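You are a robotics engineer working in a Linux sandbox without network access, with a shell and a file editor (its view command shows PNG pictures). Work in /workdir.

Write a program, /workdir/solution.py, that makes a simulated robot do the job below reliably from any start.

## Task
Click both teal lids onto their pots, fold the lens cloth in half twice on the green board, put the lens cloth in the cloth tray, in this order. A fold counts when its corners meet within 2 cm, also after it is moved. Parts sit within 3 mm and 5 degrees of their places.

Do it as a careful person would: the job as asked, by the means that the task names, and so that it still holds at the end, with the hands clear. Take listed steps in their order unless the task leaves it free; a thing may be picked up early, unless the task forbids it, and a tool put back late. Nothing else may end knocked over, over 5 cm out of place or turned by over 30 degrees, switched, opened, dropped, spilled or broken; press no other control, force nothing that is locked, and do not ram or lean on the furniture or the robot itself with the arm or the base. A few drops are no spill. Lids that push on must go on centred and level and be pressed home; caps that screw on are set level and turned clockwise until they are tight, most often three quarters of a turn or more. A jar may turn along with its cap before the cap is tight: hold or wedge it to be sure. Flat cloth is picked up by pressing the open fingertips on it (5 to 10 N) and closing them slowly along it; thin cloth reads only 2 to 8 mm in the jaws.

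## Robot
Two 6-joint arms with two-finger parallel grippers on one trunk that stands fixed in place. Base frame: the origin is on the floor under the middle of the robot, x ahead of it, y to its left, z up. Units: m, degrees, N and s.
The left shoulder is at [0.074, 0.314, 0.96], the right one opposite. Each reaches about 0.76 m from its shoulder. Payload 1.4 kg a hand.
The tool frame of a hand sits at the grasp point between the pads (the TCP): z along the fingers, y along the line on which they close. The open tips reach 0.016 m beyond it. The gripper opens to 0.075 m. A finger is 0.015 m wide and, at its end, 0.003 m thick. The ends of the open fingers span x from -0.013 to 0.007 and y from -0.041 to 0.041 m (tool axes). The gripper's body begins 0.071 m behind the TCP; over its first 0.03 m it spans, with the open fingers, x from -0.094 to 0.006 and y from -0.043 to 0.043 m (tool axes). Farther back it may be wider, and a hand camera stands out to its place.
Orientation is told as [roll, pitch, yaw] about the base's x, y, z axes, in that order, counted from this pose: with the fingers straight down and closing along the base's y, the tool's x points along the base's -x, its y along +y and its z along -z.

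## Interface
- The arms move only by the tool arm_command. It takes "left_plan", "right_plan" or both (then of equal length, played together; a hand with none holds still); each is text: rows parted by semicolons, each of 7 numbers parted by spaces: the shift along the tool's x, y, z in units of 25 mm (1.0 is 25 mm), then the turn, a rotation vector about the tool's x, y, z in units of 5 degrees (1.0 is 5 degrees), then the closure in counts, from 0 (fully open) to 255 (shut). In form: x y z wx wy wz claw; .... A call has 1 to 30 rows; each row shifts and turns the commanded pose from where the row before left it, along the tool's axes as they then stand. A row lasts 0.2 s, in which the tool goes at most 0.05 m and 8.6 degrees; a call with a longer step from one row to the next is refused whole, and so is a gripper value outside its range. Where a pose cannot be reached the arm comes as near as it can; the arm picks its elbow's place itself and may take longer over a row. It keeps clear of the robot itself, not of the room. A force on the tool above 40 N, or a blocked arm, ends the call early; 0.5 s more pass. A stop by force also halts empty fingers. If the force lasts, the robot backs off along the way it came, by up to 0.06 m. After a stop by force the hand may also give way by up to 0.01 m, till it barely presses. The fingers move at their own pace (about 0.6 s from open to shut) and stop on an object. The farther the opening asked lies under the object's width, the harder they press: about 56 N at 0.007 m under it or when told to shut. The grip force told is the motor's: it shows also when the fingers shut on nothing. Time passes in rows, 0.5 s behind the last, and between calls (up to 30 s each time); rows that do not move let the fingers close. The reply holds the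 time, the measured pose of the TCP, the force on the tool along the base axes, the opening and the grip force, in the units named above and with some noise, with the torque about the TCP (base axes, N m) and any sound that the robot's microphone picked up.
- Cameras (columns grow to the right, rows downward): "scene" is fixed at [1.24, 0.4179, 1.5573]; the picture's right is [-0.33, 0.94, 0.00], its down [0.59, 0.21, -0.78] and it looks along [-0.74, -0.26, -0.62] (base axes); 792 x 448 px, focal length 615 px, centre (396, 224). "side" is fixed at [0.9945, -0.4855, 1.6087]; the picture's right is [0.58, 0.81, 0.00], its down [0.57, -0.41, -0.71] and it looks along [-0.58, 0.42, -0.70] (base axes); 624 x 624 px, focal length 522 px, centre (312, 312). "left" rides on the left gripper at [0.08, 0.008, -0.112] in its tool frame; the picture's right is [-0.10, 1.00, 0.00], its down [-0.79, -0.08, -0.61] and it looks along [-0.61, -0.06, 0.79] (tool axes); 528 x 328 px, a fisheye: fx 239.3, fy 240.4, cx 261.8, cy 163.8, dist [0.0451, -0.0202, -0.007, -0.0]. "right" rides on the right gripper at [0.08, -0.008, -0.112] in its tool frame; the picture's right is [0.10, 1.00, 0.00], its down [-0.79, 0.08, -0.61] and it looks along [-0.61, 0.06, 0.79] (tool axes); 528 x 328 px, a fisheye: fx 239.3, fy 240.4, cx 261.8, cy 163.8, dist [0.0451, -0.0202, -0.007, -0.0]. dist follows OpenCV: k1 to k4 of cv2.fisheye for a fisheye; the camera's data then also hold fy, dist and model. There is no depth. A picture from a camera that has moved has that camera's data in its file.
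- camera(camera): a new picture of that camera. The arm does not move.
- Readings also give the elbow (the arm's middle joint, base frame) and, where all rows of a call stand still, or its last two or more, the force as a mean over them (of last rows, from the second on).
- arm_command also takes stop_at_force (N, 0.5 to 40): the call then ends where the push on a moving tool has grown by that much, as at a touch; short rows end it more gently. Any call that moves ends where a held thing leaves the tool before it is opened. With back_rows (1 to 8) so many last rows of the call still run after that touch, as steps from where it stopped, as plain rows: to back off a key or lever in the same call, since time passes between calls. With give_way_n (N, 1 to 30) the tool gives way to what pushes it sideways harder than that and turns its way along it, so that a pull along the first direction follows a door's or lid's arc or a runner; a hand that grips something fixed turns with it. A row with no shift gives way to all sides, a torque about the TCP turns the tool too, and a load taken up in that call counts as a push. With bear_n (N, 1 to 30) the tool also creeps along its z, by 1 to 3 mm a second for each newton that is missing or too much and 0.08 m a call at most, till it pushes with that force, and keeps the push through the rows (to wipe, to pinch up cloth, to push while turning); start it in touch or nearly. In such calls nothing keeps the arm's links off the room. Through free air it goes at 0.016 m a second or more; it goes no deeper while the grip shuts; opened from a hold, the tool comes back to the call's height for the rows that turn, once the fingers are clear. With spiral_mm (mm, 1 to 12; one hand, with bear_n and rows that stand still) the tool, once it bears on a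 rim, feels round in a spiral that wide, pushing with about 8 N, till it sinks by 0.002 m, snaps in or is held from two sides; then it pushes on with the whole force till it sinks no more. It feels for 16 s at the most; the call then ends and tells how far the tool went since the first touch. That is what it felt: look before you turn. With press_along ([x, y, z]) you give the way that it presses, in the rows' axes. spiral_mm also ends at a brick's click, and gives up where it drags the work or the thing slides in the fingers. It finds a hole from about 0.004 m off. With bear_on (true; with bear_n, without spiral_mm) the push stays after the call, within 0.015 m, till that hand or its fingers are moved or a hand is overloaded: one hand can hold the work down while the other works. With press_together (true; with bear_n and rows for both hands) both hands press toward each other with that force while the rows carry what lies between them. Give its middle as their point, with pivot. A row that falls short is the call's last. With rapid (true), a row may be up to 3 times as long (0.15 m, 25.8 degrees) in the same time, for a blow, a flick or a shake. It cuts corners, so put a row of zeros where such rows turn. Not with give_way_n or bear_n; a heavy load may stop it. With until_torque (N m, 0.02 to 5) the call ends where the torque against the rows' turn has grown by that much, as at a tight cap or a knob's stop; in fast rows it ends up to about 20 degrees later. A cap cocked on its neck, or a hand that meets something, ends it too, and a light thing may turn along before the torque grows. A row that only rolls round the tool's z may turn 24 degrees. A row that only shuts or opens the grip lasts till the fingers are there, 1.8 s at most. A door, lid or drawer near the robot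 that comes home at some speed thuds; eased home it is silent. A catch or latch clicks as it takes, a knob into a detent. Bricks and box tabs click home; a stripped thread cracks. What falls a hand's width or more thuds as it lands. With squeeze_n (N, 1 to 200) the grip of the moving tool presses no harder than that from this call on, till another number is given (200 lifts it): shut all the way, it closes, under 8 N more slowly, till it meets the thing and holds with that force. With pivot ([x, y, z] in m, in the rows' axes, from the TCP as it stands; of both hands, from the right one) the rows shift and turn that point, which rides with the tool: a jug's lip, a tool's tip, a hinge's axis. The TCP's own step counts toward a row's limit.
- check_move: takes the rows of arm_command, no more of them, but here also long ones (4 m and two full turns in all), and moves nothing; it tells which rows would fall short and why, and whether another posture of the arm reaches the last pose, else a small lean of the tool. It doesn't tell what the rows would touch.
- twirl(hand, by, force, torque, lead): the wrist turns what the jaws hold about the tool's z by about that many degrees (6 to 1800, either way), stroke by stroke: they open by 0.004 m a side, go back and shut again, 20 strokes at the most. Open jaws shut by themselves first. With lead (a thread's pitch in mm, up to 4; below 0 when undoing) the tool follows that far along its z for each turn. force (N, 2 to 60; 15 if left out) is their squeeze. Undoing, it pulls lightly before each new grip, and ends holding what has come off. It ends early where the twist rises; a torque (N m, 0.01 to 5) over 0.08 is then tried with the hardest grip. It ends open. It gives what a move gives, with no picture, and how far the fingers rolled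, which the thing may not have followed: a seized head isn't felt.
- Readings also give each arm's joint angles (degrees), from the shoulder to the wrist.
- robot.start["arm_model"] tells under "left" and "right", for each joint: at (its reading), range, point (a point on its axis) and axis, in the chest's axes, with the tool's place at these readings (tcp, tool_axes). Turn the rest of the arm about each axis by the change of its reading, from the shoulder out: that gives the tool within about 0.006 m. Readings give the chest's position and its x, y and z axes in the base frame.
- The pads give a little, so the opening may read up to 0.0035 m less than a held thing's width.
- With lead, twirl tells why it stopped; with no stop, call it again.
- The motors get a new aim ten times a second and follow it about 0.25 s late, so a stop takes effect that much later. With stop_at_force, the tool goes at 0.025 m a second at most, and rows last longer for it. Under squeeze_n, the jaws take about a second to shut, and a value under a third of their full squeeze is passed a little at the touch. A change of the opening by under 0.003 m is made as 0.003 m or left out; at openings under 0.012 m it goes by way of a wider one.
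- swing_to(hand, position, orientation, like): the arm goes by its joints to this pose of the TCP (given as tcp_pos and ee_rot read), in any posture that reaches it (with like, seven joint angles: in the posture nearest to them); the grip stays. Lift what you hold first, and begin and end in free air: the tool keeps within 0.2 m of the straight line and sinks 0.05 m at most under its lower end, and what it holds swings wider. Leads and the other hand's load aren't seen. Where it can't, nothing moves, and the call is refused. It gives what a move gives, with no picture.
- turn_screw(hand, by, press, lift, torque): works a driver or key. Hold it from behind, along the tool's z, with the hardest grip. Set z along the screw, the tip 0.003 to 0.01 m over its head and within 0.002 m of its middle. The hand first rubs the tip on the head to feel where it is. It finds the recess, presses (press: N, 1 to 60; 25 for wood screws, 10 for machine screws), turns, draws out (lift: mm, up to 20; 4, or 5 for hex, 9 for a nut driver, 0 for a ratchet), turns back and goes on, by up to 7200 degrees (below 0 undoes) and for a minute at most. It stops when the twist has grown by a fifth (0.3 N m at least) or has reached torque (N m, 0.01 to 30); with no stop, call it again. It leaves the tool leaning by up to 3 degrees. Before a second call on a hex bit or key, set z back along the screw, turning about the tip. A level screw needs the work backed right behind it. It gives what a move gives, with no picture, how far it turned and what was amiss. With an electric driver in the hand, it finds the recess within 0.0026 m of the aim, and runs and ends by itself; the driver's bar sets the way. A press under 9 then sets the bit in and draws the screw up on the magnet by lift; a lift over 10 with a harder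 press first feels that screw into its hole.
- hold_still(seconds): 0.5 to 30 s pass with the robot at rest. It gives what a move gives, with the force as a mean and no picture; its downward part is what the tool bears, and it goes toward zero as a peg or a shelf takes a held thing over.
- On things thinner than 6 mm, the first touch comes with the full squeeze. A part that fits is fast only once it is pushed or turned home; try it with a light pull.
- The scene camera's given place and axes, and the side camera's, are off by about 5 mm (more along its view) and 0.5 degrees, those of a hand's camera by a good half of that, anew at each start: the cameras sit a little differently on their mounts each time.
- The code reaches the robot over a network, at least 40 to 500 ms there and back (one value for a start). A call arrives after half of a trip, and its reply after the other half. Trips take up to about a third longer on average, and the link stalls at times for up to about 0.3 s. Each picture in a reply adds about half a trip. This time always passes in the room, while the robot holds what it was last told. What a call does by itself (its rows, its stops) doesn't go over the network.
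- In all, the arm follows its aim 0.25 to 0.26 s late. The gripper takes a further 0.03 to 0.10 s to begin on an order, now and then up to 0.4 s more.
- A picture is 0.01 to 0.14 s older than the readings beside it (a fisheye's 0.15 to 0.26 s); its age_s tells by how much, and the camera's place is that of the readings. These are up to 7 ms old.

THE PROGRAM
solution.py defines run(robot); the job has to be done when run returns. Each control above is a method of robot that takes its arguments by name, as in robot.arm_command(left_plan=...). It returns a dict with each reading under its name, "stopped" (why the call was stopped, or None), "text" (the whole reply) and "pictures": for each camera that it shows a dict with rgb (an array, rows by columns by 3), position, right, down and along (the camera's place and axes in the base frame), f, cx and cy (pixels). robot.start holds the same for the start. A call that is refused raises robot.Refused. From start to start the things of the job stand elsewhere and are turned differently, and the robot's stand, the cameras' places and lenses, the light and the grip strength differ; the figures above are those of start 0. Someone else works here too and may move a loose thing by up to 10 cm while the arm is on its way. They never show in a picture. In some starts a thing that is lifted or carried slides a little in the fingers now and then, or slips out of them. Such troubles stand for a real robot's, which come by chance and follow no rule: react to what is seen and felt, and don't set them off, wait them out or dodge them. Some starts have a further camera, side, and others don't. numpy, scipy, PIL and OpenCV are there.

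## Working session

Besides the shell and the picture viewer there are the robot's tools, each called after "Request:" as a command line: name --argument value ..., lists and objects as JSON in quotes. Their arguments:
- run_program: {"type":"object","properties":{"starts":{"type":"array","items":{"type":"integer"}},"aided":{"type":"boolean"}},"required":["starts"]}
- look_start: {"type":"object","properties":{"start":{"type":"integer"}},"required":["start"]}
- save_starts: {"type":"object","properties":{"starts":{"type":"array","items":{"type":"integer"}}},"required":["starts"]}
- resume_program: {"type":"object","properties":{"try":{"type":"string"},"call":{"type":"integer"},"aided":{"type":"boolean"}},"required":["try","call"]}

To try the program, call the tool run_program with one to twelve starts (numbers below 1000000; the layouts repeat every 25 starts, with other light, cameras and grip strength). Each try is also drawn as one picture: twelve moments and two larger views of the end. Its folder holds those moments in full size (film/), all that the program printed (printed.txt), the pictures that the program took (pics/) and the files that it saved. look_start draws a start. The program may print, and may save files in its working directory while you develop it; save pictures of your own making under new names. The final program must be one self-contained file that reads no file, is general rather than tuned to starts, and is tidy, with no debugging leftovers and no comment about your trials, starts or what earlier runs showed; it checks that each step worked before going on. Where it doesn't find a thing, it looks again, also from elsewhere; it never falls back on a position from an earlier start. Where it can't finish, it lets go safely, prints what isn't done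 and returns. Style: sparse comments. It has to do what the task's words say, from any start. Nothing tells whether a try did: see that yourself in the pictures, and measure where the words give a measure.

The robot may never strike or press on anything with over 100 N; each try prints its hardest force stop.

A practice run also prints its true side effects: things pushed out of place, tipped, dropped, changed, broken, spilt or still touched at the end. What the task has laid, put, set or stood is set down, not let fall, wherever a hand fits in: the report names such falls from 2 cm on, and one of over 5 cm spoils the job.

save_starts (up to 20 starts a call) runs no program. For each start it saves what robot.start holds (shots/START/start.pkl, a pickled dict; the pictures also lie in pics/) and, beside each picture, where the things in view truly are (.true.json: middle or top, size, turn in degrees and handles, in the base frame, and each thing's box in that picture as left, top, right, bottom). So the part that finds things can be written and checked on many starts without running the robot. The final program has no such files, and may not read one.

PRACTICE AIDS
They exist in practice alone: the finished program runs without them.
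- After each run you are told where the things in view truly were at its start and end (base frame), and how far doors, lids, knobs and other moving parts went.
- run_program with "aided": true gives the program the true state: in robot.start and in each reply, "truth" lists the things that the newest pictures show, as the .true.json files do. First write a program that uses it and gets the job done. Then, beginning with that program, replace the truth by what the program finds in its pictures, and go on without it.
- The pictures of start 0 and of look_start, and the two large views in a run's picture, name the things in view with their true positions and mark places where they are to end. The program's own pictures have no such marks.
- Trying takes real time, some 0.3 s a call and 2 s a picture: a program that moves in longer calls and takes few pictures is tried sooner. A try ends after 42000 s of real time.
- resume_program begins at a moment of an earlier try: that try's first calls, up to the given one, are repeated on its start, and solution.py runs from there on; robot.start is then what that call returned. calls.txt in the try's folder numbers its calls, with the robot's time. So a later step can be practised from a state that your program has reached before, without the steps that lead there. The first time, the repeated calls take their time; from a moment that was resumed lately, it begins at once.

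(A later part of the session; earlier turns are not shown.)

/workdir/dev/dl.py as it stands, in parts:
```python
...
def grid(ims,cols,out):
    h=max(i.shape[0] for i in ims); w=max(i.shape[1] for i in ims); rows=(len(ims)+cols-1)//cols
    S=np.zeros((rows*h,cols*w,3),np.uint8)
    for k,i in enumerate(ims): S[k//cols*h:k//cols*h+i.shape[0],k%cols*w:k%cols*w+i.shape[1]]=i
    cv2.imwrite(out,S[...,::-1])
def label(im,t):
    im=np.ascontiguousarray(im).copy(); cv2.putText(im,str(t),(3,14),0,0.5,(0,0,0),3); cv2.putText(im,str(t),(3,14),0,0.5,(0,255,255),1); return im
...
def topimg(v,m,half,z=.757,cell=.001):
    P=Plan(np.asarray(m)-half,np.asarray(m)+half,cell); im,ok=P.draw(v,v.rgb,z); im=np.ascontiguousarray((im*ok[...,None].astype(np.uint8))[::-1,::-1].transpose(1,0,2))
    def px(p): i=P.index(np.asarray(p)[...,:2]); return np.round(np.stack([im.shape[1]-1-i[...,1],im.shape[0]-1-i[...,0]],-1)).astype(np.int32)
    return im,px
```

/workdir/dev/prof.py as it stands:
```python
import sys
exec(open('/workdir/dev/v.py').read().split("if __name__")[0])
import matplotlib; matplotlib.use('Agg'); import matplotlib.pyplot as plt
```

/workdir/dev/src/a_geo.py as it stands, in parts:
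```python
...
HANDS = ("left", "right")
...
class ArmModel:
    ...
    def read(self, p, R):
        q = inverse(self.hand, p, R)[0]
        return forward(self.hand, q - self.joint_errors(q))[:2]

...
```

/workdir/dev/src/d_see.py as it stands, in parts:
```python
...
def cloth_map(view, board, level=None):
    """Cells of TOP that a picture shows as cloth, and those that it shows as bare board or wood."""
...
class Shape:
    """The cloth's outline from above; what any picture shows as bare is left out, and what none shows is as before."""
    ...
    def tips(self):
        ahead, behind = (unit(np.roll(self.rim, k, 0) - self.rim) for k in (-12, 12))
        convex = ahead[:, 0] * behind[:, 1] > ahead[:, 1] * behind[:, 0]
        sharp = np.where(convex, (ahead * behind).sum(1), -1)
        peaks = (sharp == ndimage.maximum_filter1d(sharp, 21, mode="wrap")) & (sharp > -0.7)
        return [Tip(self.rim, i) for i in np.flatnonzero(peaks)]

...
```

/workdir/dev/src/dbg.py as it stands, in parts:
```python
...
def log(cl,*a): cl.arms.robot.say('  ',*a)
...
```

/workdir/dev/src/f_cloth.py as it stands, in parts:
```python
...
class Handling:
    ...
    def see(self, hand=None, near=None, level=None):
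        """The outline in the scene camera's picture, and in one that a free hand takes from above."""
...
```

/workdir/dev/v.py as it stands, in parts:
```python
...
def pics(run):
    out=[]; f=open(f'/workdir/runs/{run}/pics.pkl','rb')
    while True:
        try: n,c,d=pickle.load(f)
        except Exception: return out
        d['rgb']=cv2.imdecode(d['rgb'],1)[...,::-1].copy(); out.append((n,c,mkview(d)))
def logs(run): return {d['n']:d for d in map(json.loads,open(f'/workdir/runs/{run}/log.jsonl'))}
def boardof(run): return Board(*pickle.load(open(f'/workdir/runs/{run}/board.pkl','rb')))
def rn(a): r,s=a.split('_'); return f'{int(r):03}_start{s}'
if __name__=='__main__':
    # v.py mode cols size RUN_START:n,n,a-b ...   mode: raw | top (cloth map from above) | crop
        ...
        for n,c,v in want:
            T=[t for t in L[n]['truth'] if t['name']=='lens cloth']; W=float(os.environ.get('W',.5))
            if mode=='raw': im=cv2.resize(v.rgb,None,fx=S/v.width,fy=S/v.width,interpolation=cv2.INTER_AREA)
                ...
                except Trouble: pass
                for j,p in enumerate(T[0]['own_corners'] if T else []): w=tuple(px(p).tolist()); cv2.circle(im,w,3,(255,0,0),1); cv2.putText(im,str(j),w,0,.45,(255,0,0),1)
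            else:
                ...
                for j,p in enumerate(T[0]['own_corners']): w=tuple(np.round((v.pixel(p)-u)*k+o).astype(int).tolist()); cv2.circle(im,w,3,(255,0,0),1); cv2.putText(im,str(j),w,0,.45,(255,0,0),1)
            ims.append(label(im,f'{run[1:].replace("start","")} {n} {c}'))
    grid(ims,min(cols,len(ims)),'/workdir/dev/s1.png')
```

```bash
cd /workdir/dev; grep -H " half \| quarter \| tray " ../runs/149*/notes.txt | sed -e 's/.*149_start//; s/.notes.txt//; s/, /,/g; s/ wx\[[^]]*\] wy\[[^]]*\]//; s/ t[0-9]* / /; s/ open 0\.[0-9]*//; s/ at\[[^]]*\]//' | cut -c1-140; b=$(grep -n "putting away" src/f_old12.py | cut -d: -f1); sed -n "${b},\$p" src/f_old12.py | grep -v DEBUG; grep -n "INSET,\|NEAREST_X,\|, NEAREST_X\|INSET =" src/f_old12.py | head -3
```

```text
10:[214] half box[159,319] yaw1 rag3 jut 9 pairs [-3,-1,0] [0,-2,10] span 309 top 13
10:[248]    reaches [25,140] [19,153] half 159
10:[260] quarter box[159,162] yaw1 rag2 jut 15 GAP 21 rel[[-2,-6],[-8,-1],[3,3],[7,4]] top 18
10:[576] half box[163,317] yaw-1 rag5 jut 12 pairs [33,-3,2] [0,-8,9] span 304 top 16
10:[608]    reaches [31,139] [22,149] half 159
10:[621] quarter box[156,159] yaw1 rag4 jut 13 GAP 42 rel[[7,11],[-26,-13],[8,0],[11,2]] top 47
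10:[664] tray box[150,168] yaw5 rag9 in tray [4,22] out -5 GAP 42 rel[[9,9],[-25,-15],[4,2],[12,4]] top 33
22:[232] half box[160,319] yaw-2 rag2 jut 9 pairs [1,-5,1] [3,-6,3] span 314 top 11
22:[266]    reaches [29,146] [32,151] half 160
22:[278] quarter box[162,159] yaw2 rag2 jut 15 GAP 12 rel[[3,1],[4,4],[-6,-2],[-1,-3]] top 24
22:[714] half box[161,319] yaw-0 rag2 jut 11 pairs [-8,-2,10] [1,0,3] span 310 top 19
22:[747]    reaches [28,143] [33,151] half 159
22:[760] quarter box[164,151] yaw5 rag3 jut 9 GAP 123 rel[[-25,86],[6,-27],[8,-29],[10,-31]] top 31
22:[805] tray box[151,155] yaw3 rag3 in tray [4,13] out -22 GAP 123 rel[[-22,86],[0,-26],[10,-30],[12,-30]] top 20
5:[251] half box[161,318] yaw-1 rag2 jut 10 pairs [0,-3,1] [0,-5,1] span 314 top 11
5:[285]    reaches [30,144] [24,147] half 159
5:[297] quarter box[160,160] yaw3 rag2 jut 11 GAP 9 rel[[0,4],[-1,3],[0,-2],[1,-5]] top 23
6:[228] half box[162,322] yaw0 rag3 jut 17 pairs [11,-9,3] [-4,-9,-1] span 317 top 16
6:[263]    reaches [29,137] [27,138] half 161
6:[275] quarter box[161,159] yaw1 rag2 jut 15 GAP 25 rel[[-9,-10],[-5,11],[4,-5],[9,4]] top 27
6:[323] tray box[151,171] yaw-3 rag5 in tray [-2,17] out -3 GAP 36 rel[[-6,3],[1,21],[1,-14],[4,-11]] top 18
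6:[480] half box[162,313] yaw-0 rag4 jut 10 pairs [-8,-49,-11] [-2,-1,-6] span 280 top 34
6:[518]    reaches [31,141] [39,155] half 157
6:[531] quarter box[164,155] yaw3 rag3 jut 11 GAP 129 rel[[8,-34],[5,-37],[16,-17],[-29,88]] top 33
6:[575] tray box[165,168] yaw2 rag12 in tray [-3,23] out -2 GAP 137 rel[[1,-44],[0,-45],[22,-3],[-23,91]] top 22
6:[755] half box[160,317] yaw-1 rag3 jut 12 pairs [3,-2,1] [2,-11,0] span 308 top 12
6:[791]    reaches [29,142] [39,151] half 159
6:[804] quarter box[170,161] yaw6 rag5 jut 3 GAP 25 rel[[-4,3],[10,-5],[7,-1],[-13,4]] top 18
6:[849] tray box[159,159] yaw1 rag4 in tray [5,13] out -13 GAP 22 rel[[-5,-2],[9,-1],[7,4],[-12,-1]] top 9
7:[191] half box[152,317] yaw-1 rag3 jut 12 pairs [-2,-1,1] [1,-1,-2] span 314 top 21
7:[225]    reaches [26,142] [16,146] half 159
7:[238] quarter box[154,149] yaw2 rag7 jut 0 GAP 11 rel[[0,-5],[2,1],[-3,1],[0,3]] top 34
7:[657] half box[156,316] yaw-2 rag5 jut 4 pairs [3,-7,-7] [-14,-12,-12] span 311 top 19
8:[240] half box[159,324] yaw-1 rag3 jut 13 pairs [-6,-9,1] [0,-4,1] span 314 top 11
8:[273]    reaches [32,141] [27,146] half 162
8:[284] quarter box[156,160] yaw3 rag3 jut 15 GAP 17 rel[[-3,8],[4,6],[-1,-6],[0,-9]] top 24
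9:[234] half box[160,319] yaw-2 rag2 jut 11 pairs [-1,-1,2] [-1,-3,1] span 315 top 13
9:[270]    reaches [30,143] [26,150] half 160
9:[282] quarter box[159,160] yaw1 rag1 jut 16 GAP 21 rel[[3,-2],[-2,7],[-1,-2],[1,-3]] top 25
9:[329] tray box[153,157] yaw-4 rag3 in tray [-3,18] out -16 GAP 20 rel[[2,-2],[-2,8],[-1,-2],[2,-3]] top 17
9:[609] half box[157,318] yaw-1 rag4 jut 12 pairs [-3,-3,-1] [-1,-2,0] span 307 top 17
9:[644]    reaches [26,141] [28,151] half 159
9:[656] quarter box[162,160] yaw3 rag2 jut 10 GAP 12 rel[[-3,-4],[2,7],[3,-1],[-2,-2]] top 15
9:[704] tray box[156,158] yaw-3 rag3 in tray [0,15] out -16 GAP 13 rel[[-3,-4],[1,7],[2,0],[0,-4]] top 6
    # ------------------------------------------------------------ putting away

    def take_packet(self):
        box = Box(self.see("left", level=PILE_Z).rim, self.board.yaw)
        self.take_faces(self.jutting(box)[0] - 0.008, 0.045)

    def drag_in(self, tray):
        """Draw the cloth flat past the pots and over the rim; hung up, it would curl and fan out."""
        arms, hand, board = self.arms, "left", self.board
        x = board.local(arms.tip(hand))[0]
        lane = min(x, self.lane() - 0.008)
        legs = [[(self.spot((x + lane) / 2, 0.19, 0.03), board.yaw + 15), (self.spot(lane, 0.23, 0.03), board.yaw + 10), (self.spot(lane, 0.3, 0.035), board.yaw)],
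                [(at(tray.place((0, -0.12)), tray.floor + 0.05), tray.yaw), (at(tray.place((0, -0.04)), tray.floor + 0.045), tray.yaw)],
                [(at(tray.place((0, 0.04)), tray.floor + 0.035), tray.yaw), (at(tray.place((0, 0.075)), tray.floor + 0.025), tray.yaw)]]
        for leg, roll in zip(legs, (40, 40, 30)):
            self.check(arms.go(hand, *(rolled(p, yaw, roll, self.TILT) for p, yaw in leg), step=0.02, rest=1))
            arms.settle({hand: rolled(*leg[-1], roll, self.TILT)}, 0.003, 2)
        arms.grip({hand: 0.014}, 3)
        del self.held[hand]
        p, R = arms.aimed(hand)
        arms.go(hand, (p - 0.03 * R[:, 2], R), (p - 0.04 * R[:, 2] + 0.06 * UP, R), step=0.012)

    def put_away(self):
        arms = self.arms
        tray = search(arms, "left", LEFT_PLACES[::-1], find_tray, "the cloth tray")
        self.take_packet()
        self.drag_in(tray)
        box = Box(self.see("left", tray.place((0, 0.01)), tray.floor + 0.006).rim, tray.yaw)
        arms.park("left")
        if tray.beyond(self.shape.rim).max() > 0.005:
            raise Trouble("the cloth is not wholly in the tray")
        if np.abs(2 * box.half - SIDE / 2).max() > 0.02 or box.ragged > 0.01:
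            raise Trouble("the folds came undone")
280:    NEAREST_X, OVERHANG, INSET = 0.335, 0.011, 0.06
442:        self.take_faces(x + box.half[0] - self.INSET, 0.03)
```

```bash
cd /workdir/dev; grep -H "faces z" ../runs/149*/notes.txt ../runs/1[5-7]*/notes.txt | sed -e 's/.*runs.//; s/start//; s/.notes.txt//; s/ t[0-9]* *faces z / /; s/, /,/g' | tr '\n' ';'; python3 - <<'E'
import json,numpy as np
for r in('149_start22','149_start6'):
    L=[json.loads(l) for l in open(f'/workdir/runs/{r}/log.jsonl')]
    for lo,hi in {'149_start22':((245,272),(726,752),(770,798)),'149_start6':((492,524),)}[r]:
        print(r,[int(round(d['left_width']*1e4)) for d in L if lo<=d['n']<=hi and 'left_width' in d])
E
sed -n 1,140p src/f_old12.py | diff - <(sed -n 1,175p src/f_cloth.py) | grep '^<' | head -60
```

```text
149_10:[229] 4 [0,-1,0] w 0.0021;149_10:[589] 4 [0,0,-1] w 0.0021;149_10:[646] 4 [0,0,-1] w 0.0028;149_22:[246] 5 [0,0,0] w 0.002;149_22:[728] 4 [0,0,0] w 0.002;149_22:[786] 5 [0,-1,0] w 0.004;149_5:[265] 7 [0,0,1] w 0.002;149_6:[243] 6 [0,1,0] w 0.0021;149_6:[302] 6 [-1,0,-2] w 0.0021;149_6:[497] 8 [-1,0,0] w 0.0006;149_6:[556] 6 [0,0,1] w 0.0042;149_6:[772] 8 [-1,-1,0] w 0.0018;149_6:[831] 4 [0,0,0] w 0.0024;149_7:[205] 5 [2,2,-1] w 0.002;149_7:[671] 5 [0,0,0] w 0.0003;149_8:[253] 4 [0,0,0] w 0.0019;149_9:[250] 7 [0,0,0] w 0.0019;149_9:[308] 7 [0,1,0] w 0.0043;149_9:[624] 5 [1,1,0] w 0.0022;149_9:[684] 9 [0,0,0] w 0.0038;161_8:[34] 6 [0,-1,0] w 0.0029;162_8:[24] 6 [0,0,-1] w 0.0029;165_10:[80] 4 [0,1,-1] w 0.0;166_10:[81] 4 [0,0,-1] w 0.0014;172_7:[98] 5 [0,1,-1] w 0.0032;149_start22 [20, 20, 20, 20, 20, 20, 20, 20, 20, 20, 20, 20, 20, 20, 18, 18, 18, 301]
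149_start22 [20, 20, 20, 20, 20, 20, 20, 20, 20, 20, 20, 20, 20, 20, 20, 20, 20]
149_start22 [750, 451, 451, 451, 451, 451, 449, 451, 451, 451, 451, 451, 40, 40, 40, 40, 40, 40, 40, 40, 40]
149_start6 [303, 303, 6, 6, 6, 6, 6, 6, 6, 6, 6, 6, 6, 6, 6, 6, 6, 6, 6, 6, 6]
< def leaning(hand, p, yaw, tilt=0.0):
<     """Pose with the fingertips at p and about that yaw and tilt, leaning outward no more than reach asks."""
<     R = aim(np.clip(wrap(yaw - out), -100, 100), tilt)
<     return p - R @ (TIP + vec(min(0.01, -R[2, 0] * 0.07), 0, 0)), R
< def least_tilt(hand, xy, yaw, least=0.0):
<     for tilt in np.arange(least, 41, 2.5):
<         """The nearest place where both open fingertips come down on cloth and on one level, if there is one."""
<         return None
<             if self.arms.fits(hand, touching(at(xy, BOARD_Z), aim(*grip[1:]))):
<     def pinch(self, grips, marks, pulls, width=0.04, force=3.5):
<         """grips hold for each hand the place, yaw and tilt of its jaws, and marks the corner that the place goes by.
< 
<         A light press takes the top layer alone; each further try presses harder, and a little farther in.
<         """
<         arms, places = self.arms, {}
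<         if not all(grips.values()):
<         def above(rise):
<             return {hand: touching(at(places[hand], self.board.height(places[hand]) + rise), aim(yaw, tilt))
<                     for hand, (_, yaw, tilt) in grips.items()}
< 
<         for harder, margin, nudge, thickest in ((0, 0.002, 0, 0.005), (2.5, 0.005, 0.005, 0.005),
<                                                 (5, 0.009, -0.005, 0.02), (7, 0.013, 0, 0.02)):
<             self.check(arms.reach({hand: (*leaning(hand, at(xy, BOARD_Z + 0.08), yaw, tilt), width)
<                                    for hand, (xy, yaw, tilt) in grips.items()}))
<             for hand, (xy, yaw, _) in grips.items():
<                 shape = self.see_again(hand)
<                 shift = min((tip.place - marks[hand] for tip in shape.tips()), key=norm, default=np.ones(2))
<                 place = xy + shift * (norm(shift) < 0.03) + nudge * toward(yaw + 90)
<                 places[hand] = self.footing(shape, place, yaw, width, margin)
<                 if places[hand] is None:
<                     raise Trouble("the cloth is not where it was")
<             self.check(arms.move({hand: [pose] for hand, pose in above(0.018).items()}, step=0.03, rest=1))
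<             arms.settle(above(0.015), 0.0015, 2)
<             arms.move({hand: [pose] for hand, pose in above(0.003).items()}, step=0.008)
<             self.shut(grips, force + harder)
```

```bash
cd /workdir/dev; cat > sv.py <<'E'
# sv.py cols size RUN_START:n ... : merged top view (scene + hand) of the see() that ended at or before n
import sys
exec(open('/workdir/dev/v.py').read().split("if __name__")[0])
def seen_at(run,n,cache={}):
    if run not in cache: cache.clear(); cache[run]=(logs(run),boardof(run),pics(run))
    L,B,P=cache[run]; P=[p for p in P if p[0]<=n]
    i=max(k for k in range(1,len(P)) if P[k][1] in HANDS and P[k-1][1]=='scene')
    T=[t for t in L[P[i][0]]['truth'] if t['name']=='lens cloth']
    return B,P[i-1][2],P[i][2],T,P[i][0]
if __name__=='__main__':
  cols,S=int(sys.argv[1]),int(sys.argv[2]); ims=[]; W=float(os.environ.get('W',.55))
  for a in sys.argv[3:]:
    run,ns=a.split(':'); run=rn(run)
    for n in ns.split(','):
        B,s,v,T,n=seen_at(run,int(n)); Sh=Shape([cloth_map(s,B),cloth_map(v,B)]); m=Sh.middle
        im,px=topimg(s,m,W/2,z=.762,cell=W/S); im2,_=topimg(v,m,W/2,z=.762,cell=W/S); ok=im2.max(-1)>95; im[ok]=im2[ok]
        cv2.polylines(im,[px(Sh.rim)],True,(0,0,255),1)
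        for t in Sh.tips(): cv2.circle(im,tuple(px(t.place).tolist()),2,(255,255,255),-1)
        for j,p in enumerate(T[0]['own_corners'] if T else []): w=tuple(px(p).tolist()); cv2.circle(im,w,3,(255,0,0),1); cv2.putText(im,str(j),w,0,.45,(255,0,0),1)
        ims.append(label(im,f'{run[1:].replace("start","")} {n}'))
  grid(ims,min(cols,len(ims)),'/workdir/dev/s1.png')
E
for s in 1 5 9 12; do grep -h " first \| trail \|stretch" ../runs/175_start$s/notes.txt | sed -e 's/, /,/g; s/ t[0-9]* */ /; s/ \[\[.*//; s/tip\[[^]]*\] //; s/ dist.*//; s/stretch .*,/s/' | tr '\n' ' '; echo; done; python3 sv.py 5 300 175_1:243,331,406 175_5:305 175_9:218 175_12:295 175_8:367 149_5:518,630,791 149_24:136,209,307 149_18:179,307
```

```text
[10] first a83 runs[84,80] c3:4 [29] trail a98 runs[80,76] c1:2 [70] s392] [105] s249] [157] s390] [184] s246] [218] s372] [257] first a91 runs[28,58] c1:14 [289] trail a96 runs[50,44] c3:24 [306] s352] [345] first a109 runs[42,32] c3:17 [364] trail a79 runs[108,164] c1:4 [381] s367] 
[10] first a85 runs[104,146] c3:4 [30] trail a81 runs[120,48] c1:1 [46] s390] [73] s255] [139] first a75 runs[32,84] c0:101 [159] trail a85 runs[102,76] c2:3 [176] s304] [215] s249] [242] first a90 runs[290,170] c3:38 [262] trail a112 runs[68,60] c1:8 [280] s345] [319] first a92 runs[300,300] c2:2 [338] trail a55 runs[166,68] c0:6 [347] trail a45 runs[124,190] c0:5 [360] s395] [386] s261] [415] s362] [441] s221] [471] s361] [500] s230] 
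[10] first a87 runs[84,76] c3:3 [40] trail a99 runs[72,128] c1:2 [84] s367] [112] s258] [169] first a86 runs[46,150] c0:34 [188] trail a68 runs[62,46] c2:7 [205] s319] [232] first a103 runs[180,58] c3:70 [264] trail a83 runs[92,102] c1:6 [281] s384] [308] s258] 
[10] first a85 runs[64,118] c3:6 [29] trail a76 runs[96,44] c1:5 [60] s397] [100] s252] [165] s276] [234] first a76 runs[62,86] c1:57 [254] trail a71 runs[78,118] c3:7 [282] s294] [309] first a99 runs[106,64] c0:7 [339] trail a93 runs[40,44] c2:7 [356] s365] [396] s272] [435] s267] 
```

View /workdir/dev/s1.png

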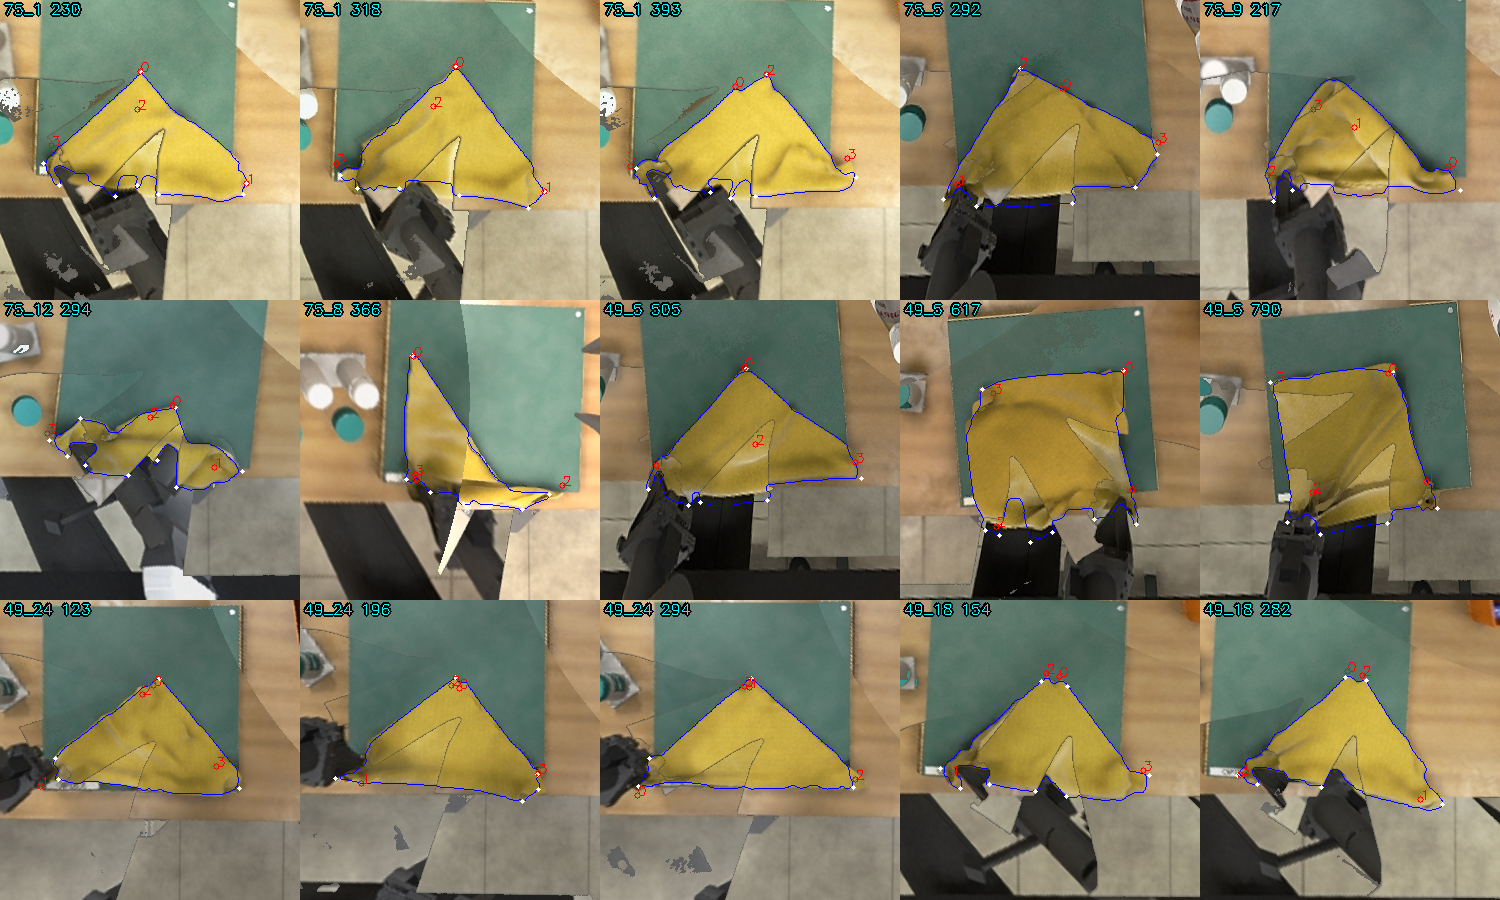

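```bash
cd /workdir/dev; python3 - <<'E'
import json,re,collections
for r,lo,hi in(('175_start1',230,243),('175_start1',318,331),('175_start1',393,406),('175_start5',292,305),('149_start5',505,518),('149_start24',123,136),('149_start18',154,179),('175_start7',279,281),('175_start1',80,90)):
    L=[json.loads(l) for l in open(f'/workdir/runs/{r}/log.jsonl')]; C=[]
    for d in L:
        if d['n']<=lo and 'left_tcp_pos' in d: last=d
        if lo<=d['n']<=hi and d['call']=='check_move': C.append(str({k:v for k,v in d.items() if k not in('truth','args','n','call','time')}))
    print(r,lo,last['left_tcp_pos'],last['left_ee_rot'],last['left_joint angles'],len(C),[ (re.findall(r'meet (\w+ \w+)',c)[:1],re.findall(r'by ([\d.]+) m',c)[:1]) for c in C[:6]])
print(C[0][:500])
E
grep -n "def leeway" -A12 src/a_geo.py; grep -n "def heading\|def aim\|def overhead\|def views\|def search" -A7 src/a_geo.py src/c_lids.py | cut -d- -f3- | head -70
```

```text
175_start1 230 [0.3827, 0.0987, 0.7928] [4.1, -3.3, -59.7] [35.7, 38.6, 0.0, 96.6, 40.1, 92.3, -24.0] 12 [(['the other'], ['0.198']), (['the other'], ['0.185']), (['the other'], ['0.198']), (['the other'], ['0.185']), (['the other'], ['0.198']), (['the other'], ['0.184'])]
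175_start1 318 [0.3706, 0.0869, 0.7839] [0.9, -2.5, -23.1] [33.8, 41.6, 0.0, 93.7, 42.5, 91.4, 10.7] 12 [(['the other'], ['0.197']), (['the other'], ['0.191']), (['the other'], ['0.197']), (['the other'], ['0.161']), (['the other'], ['0.191']), (['the other'], ['0.18'])]
175_start1 393 [0.3743, 0.1002, 0.7866] [3.1, -1.9, -52.5] [35.5, 39.9, 0.0, 96.1, 41.3, 92.4, -17.0] 12 [(['the other'], ['0.196']), (['the other'], ['0.181']), (['the other'], ['0.195']), (['the other'], ['0.182']), (['the other'], ['0.196']), (['the other'], ['0.18'])]
175_start5 292 [0.2817, 0.0764, 0.7845] [0.4, -0.4, -38.6] [44.6, 32.2, 0.0, 110.4, 37.0, 90.4, 6.0] 12 [(['the other'], ['0.187']), (['the other'], ['0.17']), (['the other'], ['0.188']), (['the other'], ['0.185']), (['the other'], ['0.198']), (['the other'], ['0.172'])]
149_start5 505 [0.2897, 0.0691, 0.7862] [0.3, -2.6, -44.4] [45.2, 32.1, 0.0, 109.7, 35.7, 90.4, 0.8] 12 [(['the other'], ['0.127']), (['the other'], ['0.174']), (['the other'], ['0.13']), (['the other'], ['0.175']), (['the other'], ['0.171']), (['the other'], ['0.183'])]
149_start24 123 [0.39, -0.0104, 0.7876] [0.8, 0.7, -57.1] [44.8, 61.7, 0.0, 55.2, 63.6, 90.9, -12.4] 12 [(['the other'], ['0.172']), (['the other'], ['0.185']), (['the other'], ['0.164']), (['the other'], ['0.173']), (['the other'], ['0.169']), (['the other'], ['0.183'])]
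149_start18 154 [0.3564, 0.1009, 0.7833] [0.8, -3.5, -56.8] [36.1, 36.6, 0.0, 102.5, 37.3, 89.5, -20.6] 24 [(['the other'], ['0.191']), (['the other'], ['0.191']), (['the other'], ['0.191']), (['the other'], ['0.191']), (['the other'], ['0.192']), (['the other'], ['0.191'])]
175_start7 279 [0.4739, -0.0505, 0.9905] [26.5, 22.2, -134.6] [51.4, 39.0, 0.0, 61.8, 53.3, 112.9, -93.7] 0 []
175_start1 80 [0.3744, 0.1122, 0.7852] [2.9, -2.1, -42.2] [33.1, 39.3, 0.0, 97.5, 40.6, 92.5, -9.1] 8 [(['the other'], ['0.142']), (['the other'], ['0.145']), (['the other'], ['0.159']), (['the other'], ['0.137']), (['the other'], ['0.149']), (['the other'], ['0.171'])]
{'stopped': None, 'right hand would fall short': 'row 1 (row 1: the arm would meet the other arm; short by 0.142 m and 68.0 degrees; another posture of the arm reaches the last pose)'}
137:def leeway(hand, p, R):
138-    """Least distance from a limit of the arm, in degrees or millimetres; below 0 is out of reach."""
139-    q, slack = inverse(hand, p, R)
140-    return min(slack * 1000 - 15, 112 - q[1], 168 - q[2], 84 - abs(q[3]), 82 - abs(q[4]), 110 - abs(q[5]))
141-
142-
143-def with_tip_at(p, R):
144-    return p - R @ TIP, R
145-
146-
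147-def pushing(hand, p, R, force):
148-    """The pose to ask of the soft joints so that fingertips resting in this pose push with that force."""
149-    if not np.any(force):
src/a_geo.py:99:def aim(yaw, tilt=0.0):
    """Tool axes with level jaws, the fingers leaning by tilt from straight down toward yaw."""
    return rot_z(yaw) @ rot_y(-tilt) @ DOWN


src/a_geo.py:104:def heading(hand, p):
    return bearing(np.asarray(p)[:2] - BASE[hand][:2])


def forward(hand, q):
    """TCP pose for the joints (heading, shoulder, elbow, pitch, side, roll), and the links' ends."""
    joints = [vec(SHOULDER, 0, 0)]
    for length, angle in ((UPPER_ARM, q[1]), (FOREARM, q[1] + q[2] - ELBOW_ZERO), (WRIST, q[1] + q[2] + q[3])):

src/c_lids.py:113:def views(arms, hand, places):
    """Pictures from the fixed cameras with the hand out of their way, then from the hand over these places."""
    arms.park(hand)
    for name in arms.fixed:
        yield arms.look(name)
    for xy in places:
        arms.swing({hand: overhead(arms, hand, at(xy, TABLE_Z), 0.32)}, rest=2)
        yield arms.look(hand)

src/c_lids.py:123:def overhead(arms, hand, target, height):
    """A pose in reach from which the hand's camera sees target from as straight above as it can."""
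    shift, turn = arms.models[hand].camera_mount()
    now, clear = inverse(hand, *arms.aimed(hand))[0], unit(vec(0, -0.38, 1))
    own = np.c_[vec(1, 0, 0), np.cross(clear, vec(1, 0, 0)), clear]
    for back in np.arange(0, 0.5, 0.03):
        eye = target + at(-back * toward(heading(hand, target)), height)
        along, poses = unit(target - eye), []

src/c_lids.py:145:def search(arms, hand, places, finder, what):
    for view in views(arms, hand, places):
        found = finder(view)
        if found is not None:
            return found
    raise Trouble(what + " could not be found")
```

```bash
cd /workdir/dev; for f in ../runs/175*/notes.txt; do grep -B3 TRIAL $f | grep " hung \|TRIAL" | awk '{ if ($3=="hung") printf "%s %s %s %s ", $1,$5,$6,$7; else print $6}'; done; grep -h -B4 " half " ../runs/149*/notes.txt | grep " hung \| layed " | sed 's/, /,/g; s/ t[0-9]* / /; s/ open.*//' | head -40
```

```text
[123] 253 248 [[-156,68,46],[-154,64,54],[137,-1,81],[141,54,50]] [[13,3],[8,-35]]
[289] 265 259 [[-161,95,40],[-155,62,34],[146,48,45],[153,80,46]] [[8,8],[2,-1]]
[142] 263 256 [[-149,162,32],[-154,128,48],[151,147,29],[162,164,61]] [[7,-16],[-13,31]]
[195] 271 264 [[-162,165,62],[-164,153,43],[142,141,45],[151,175,48]] [[-4,21],[2,0]]
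[477] 260 254 [[-135,192,43],[-128,149,40],[161,130,97],[161,142,61]] [[0,10],[12,-59]]
[138] 259 258 [[-150,181,35],[-165,179,46],[137,181,42],[143,180,35]] [[-1,-5],[-9,1]]
[196] 261 254 [[-149,208,18],[-168,177,55],[135,201,55],[157,213,75]] [[-24,-36],[-19,4]]
[249] 270 262 [[-161,192,34],[-153,174,39],[143,177,40],[136,183,33]] [[24,-5],[4,-2]]
[304] 267 260 [[-156,197,18],[-180,183,63],[130,156,43],[156,200,36]] [[-24,-62],[-27,-18]]
[331] 273 265 [[-149,174,42],[-134,158,25],[169,171,58],[158,168,57]] [[13,14],[9,-2]]
[377] 256 251 [[-150,179,37],[-159,165,30],[142,123,45],[155,135,48]] [[-4,9],[-4,-2]]
[328] 265 259 [[-160,213,50],[-163,163,48],[134,171,52],[129,210,53]] [[7,-6],[4,6]]
[114] 264 259 [[-131,172,49],[-114,165,27],[186,180,55],[151,241,41]] [[31,36],[23,-34]]
[114] 270 259 [[-174,188,43],[-133,195,51],[139,168,46],[135,218,39]] [[32,-3],[0,-3]]
[152] 272 266 [[-161,199,48],[-146,178,18],[162,189,46],[136,213,37]] [[34,21],[19,-2]]
[347] 260 260 [[-167,194,53],[-146,163,55],[149,160,65],[133,168,40]] [[33,-10],[16,-22]]
[204] hung span 256 256 [[65,183],[51,181],[52,-121],[89,-118]]
[206] layed excess -1 box[159,321] at[-91,31] yaw-0 rag5 wx[156,157] wy[318,323] pairs [-3,-1,1] [-1,-2,11] span 309
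[566] hung span 248 247 [[84,-104],[71,182],[52,184],[72,-111]]
[568] layed excess 3 box[164,320] at[-88,35] yaw-1 rag6 wx[172,160] wy[317,319] pairs [34,-4,2] [0,-7,9] span 305
[222] hung span 265 262 [[118,189],[105,187],[83,-114],[102,-116]]
[224] layed excess -3 box[159,318] at[-65,29] yaw-1 rag4 wx[156,160] wy[321,318] pairs [1,-5,1] [2,-6,3] span 314
[699] hung span 267 265 [[121,190],[82,177],[83,-110],[108,-106]]
[701] layed excess 5 box[157,320] at[-67,37] yaw-0 rag5 wx[151,158] wy[320,320] pairs [-7,-1,11] [1,0,3] span 310
[704] hung span 267 267 [[123,184],[86,175],[95,-116],[109,-115]]
[706] layed excess -1 box[157,320] at[-67,31] yaw0 rag4 wx[154,158] wy[320,321] pairs [-9,-2,10] [1,0,3] span 310
[241] hung span 276 274 [[136,185],[97,190],[110,-115],[129,-118]]
[243] layed excess -1 box[173,318] at[-53,31] yaw-0 rag6 wx[173,173] wy[317,318] pairs [0,-3,1] [-1,-5,1] span 314
[218] hung span 272 268 [[54,197],[55,192],[69,-121],[79,-117]]
[220] layed excess 1 box[169,319] at[-86,33] yaw-1 rag5 wx[168,173] wy[320,316] pairs [1,-4,0] [-2,-1,-3] span 315
[470] hung span 260 256 [[87,-105],[62,-112],[59,192],[123,153]]
[472] layed excess 2 box[165,314] at[-85,34] yaw-1 rag9 wx[166,169] wy[308,316] pairs [-8,-48,-11] [-2,-1,-6] span 280
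[745] hung span 273 270 [[92,-116],[101,188],[58,181],[75,-105]]
[747] layed excess 0 box[168,317] at[-89,32] yaw-1 rag5 wx[169,167] wy[318,318] pairs [3,-2,0] [2,-11,0] span 308
[181] hung span 265 262 [[52,192],[46,185],[37,-122],[60,-119]]
[183] layed excess -2 box[155,313] at[-94,30] yaw-1 rag4 wx[151,157] wy[311,311] pairs [-3,-2,1] [1,-1,-2] span 314
[642] hung span 233 231 [[70,192],[79,-98],[44,-121],[60,182]]
[644] layed excess 5 box[156,316] at[-97,37] yaw1 rag7 wx[151,158] wy[324,309] pairs [2,-9,-8] [-17,-13,-4] span 314
[647] hung span 233 232 [[61,183],[77,-105],[52,-133],[51,174]]
[649] layed excess -2 box[155,318] at[-96,30] yaw0 rag7 wx[152,157] wy[324,314] pairs [1,-9,-7] [-16,-14,-10] span 314
[230] hung span 263 261 [[70,175],[58,184],[48,-125],[86,-125]]
[232] layed excess -1 box[169,327] at[-99,31] yaw-2 rag6 wx[165,170] wy[327,320] pairs [-6,-9,1] [-1,-4,0] span 314
[219] hung span 263 258 [[68,189],[42,182],[50,-121],[82,-122]]
[221] layed excess 7 box[167,320] at[-92,39] yaw-1 rag4 wx[162,170] wy[322,318] pairs [-12,-16,5] [0,-2,1] span 307
[224] hung span 263 262 [[70,183],[54,169],[59,-130],[77,-130]]
[226] layed excess -1 box[167,321] at[-91,31] yaw-2 rag5 wx[161,170] wy[322,319] pairs [-2,-1,2] [-1,-3,1] span 315
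[594] hung span 272 269 [[69,-122],[52,173],[90,180],[71,-121]]
[596] layed excess -4 box[165,318] at[-94,28] yaw-1 rag10 wx[160,166] wy[312,322] pairs [-17,-3,-1] [-1,-2,-1] span 305
[599] hung span 272 272 [[68,-117],[75,181],[85,185],[72,-116]]
[601] layed excess 0 box[165,319] at[-94,32] yaw-1 rag10 wx[160,166] wy[316,321] pairs [-3,-4,0] [-1,-2,0] span 307
```

```bash
cd /workdir/dev; python3 - <<'E'
exec(open('/workdir/dev/v.py').read().split("if __name__")[0])
print([(n,c) for n,c,v in pics('149_start22') if 706<n<765])
E
W=.42 PX=330 python3 v.py crop 5 310 149_22:711-728,747-760 149_9:271-282 149_10:250-260
```

```text
[(710, 'scene'), (714, 'left'), (725, 'left'), (726, 'scene'), (730, 'left'), (734, 'scene'), (736, 'scene'), (740, 'right'), (742, 'scene'), (746, 'right'), (751, 'scene'), (753, 'left'), (756, 'scene'), (760, 'left'), (764, 'left')]
```

View /workdir/dev/s1.png

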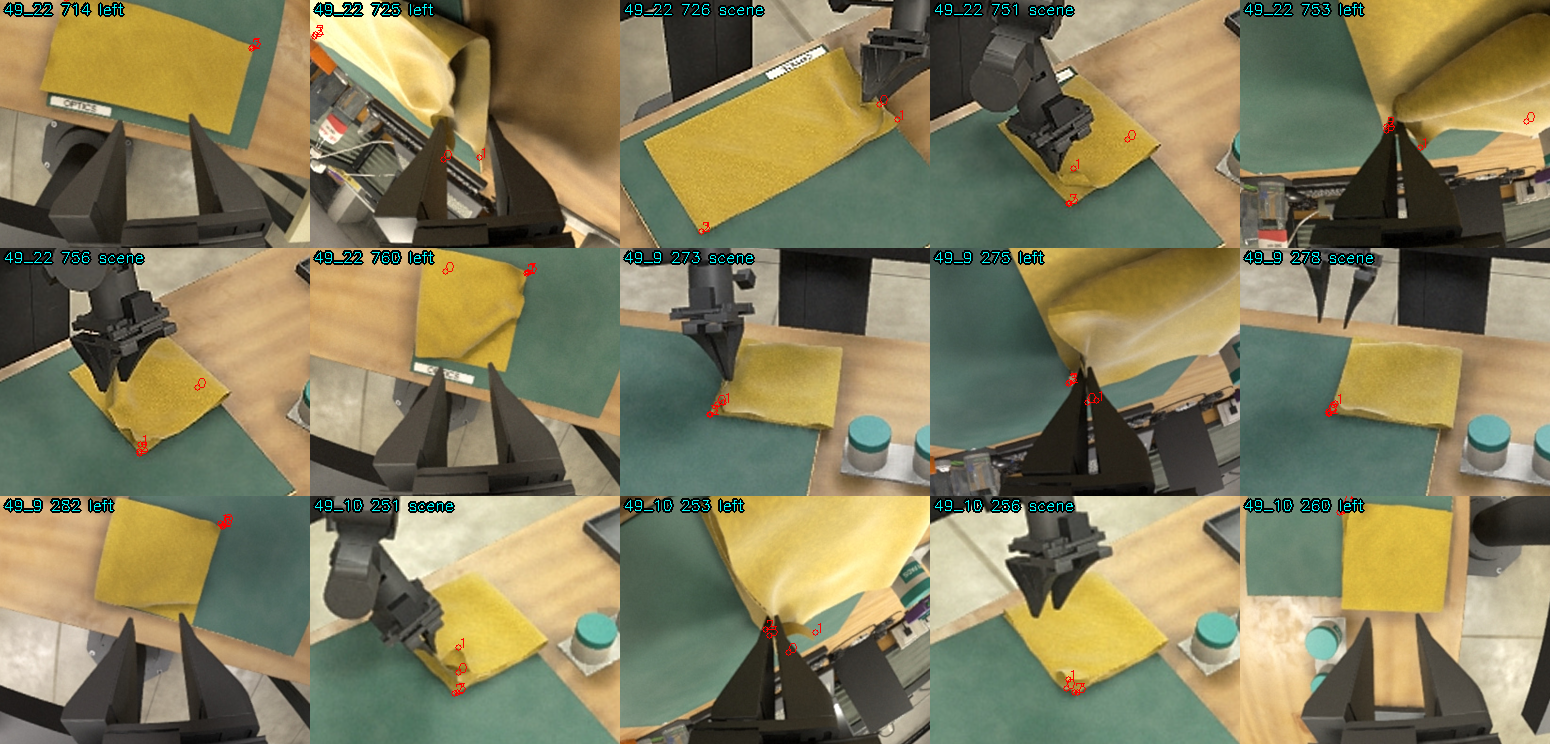

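```bash
cd /workdir/dev; cp src/f_cloth.py src/f_new_rot.py; a=$(grep -n "    def lay" src/f_old12.py | cut -d: -f1); sed -n "$a,$((a+9))p" src/f_old12.py; a=$(grep -n "def halve" src/f_old12.py | cut -d: -f1); sed -n "$a,\$p" src/f_old12.py | grep -n DEBUG | cut -c1-220; grep -n "def let_go" -A12 src/f_old12.py; grep -n "self.lay(" src/f_old12.py; sed -n 128,143p src/c_lids.py
```

```text
    def lay(self, length, end, span, aside):
        """Trail the hanging cloth over the board toward the robot, till the hands are at that depth."""
        height, yaw = length + 0.03, self.board.yaw + 90
        far = min(end + 1.3 * height, 0.17)
        self.carry_both([(self.spot(far, aside, height), yaw)], span, rest=3)
        note(self, 'hung', 'span', mm(span), mm(self.span()))  # DEBUG
        self.carry_both([(self.spot(far + (end - far) * t, aside, height + (0.01 - height) * t), yaw)
                         for t in (0.25, 0.5, 0.75, 1)], span, rest=1)

    def span(self):
5:        log(self, 'spreadbox', boxinfo(self, Box(shape.rim, self.board.yaw)))  # DEBUG
25:            note(self, 'layed', 'excess', mm(excess), boxinfo(self, box))  # DEBUG
41:        note(self, 'half', boxinfo(self, box), 'jut', mm(jut))  # DEBUG
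56:            note(self, 'drawn', mm(board.local(end)), round(box.yaw - board.yaw), mm(2 * box.half[0]), mm(box.ragged), 'tip', mm(board.local(arms.tip(hand))))  # DEBUG
62:        log(self, 'reaches', mm((aside, reach)), mm(fold.local(arms.tip(hand))), 'half', mm(half))  # DEBUG
72:        note(self, 'laid', 'off', mm(fold.local(arms.tip(hand)) - (aside, -reach)), 'reach', mm(reach), 'roll', round(np.degrees(np.arcsin(path[-1][1][2, 1]))) * -1, cams=('scene', hand))  # DEBUG
78:        note(self, 'quarter', boxinfo(self, box), 'jut', mm(self.jutting(box)[1])); closeups(self, box)  # DEBUG
99:            note(self, 'hang')  # DEBUG
100:        note(self, 'laid', mm(tray.local(arms.tip(hand))), cams=[hand])  # DEBUG
112:        note(self, 'tray', boxinfo(self, box), 'in tray', mm(tray.local(box.centre)), 'out', mm(tray.beyond(self.shape.rim).max())); closeups(self, box)  # DEBUG
164:    def let_go(self, *hands, back=(0, 0), width=0.03):
165-        """Open, draw the fingers back and up out of the cloth, and park."""
166-        arms = self.arms
167-        arms.grip({hand: width for hand in hands}, 3)
168-        arms.move({hand: [(*self.pose(hand, arms.tip(hand) + at(back, rise), self.pull(hand)), opening)
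169-                          for rise, opening in ((0.015, width), (0.04, 0.045), (0.08, 0.045))]
170-                   for hand in hands}, step=0.025)
171-        for hand in hands:
172-            del self.held[hand]
173-        arms.park(*hands)
174-
175-    def drape(self, hand, turn=0.0):
176-        """Hang the cloth from one hand and draw it out to the right over the board."""
382:            self.lay(*((0.21, -0.16, span, aside) if span > 0.33 else (0.29, -0.175, span, 0)))
420:            self.lay(0.14, depth, span, aside)
    for back in np.arange(0, 0.5, 0.03):
        eye = target + at(-back * toward(heading(hand, target)), height)
        along, poses = unit(target - eye), []
        for yaw in range(-180, 180, 15):
            right = unit(np.cross(at(toward(yaw), 0), along))
            R = np.c_[right, np.cross(along, right), along] @ own.T @ turn.T
            if leeway(hand, eye - R @ shift, R) > 2:
                poses.append((eye - R @ shift, R))
        for pose in sorted(poses, key=lambda pose: np.abs(inverse(hand, *pose)[0] - now).max())[:2]:
            if arms.fits({hand: [pose]}):
                return pose
    raise Trouble("a place to be looked at is out of reach")


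LEFT_PLACES = [(0.47, 0.2), (0.42, 0.35), (0.45, 0.05), (0.6, 0.25), (0.47, 0.5)]
```

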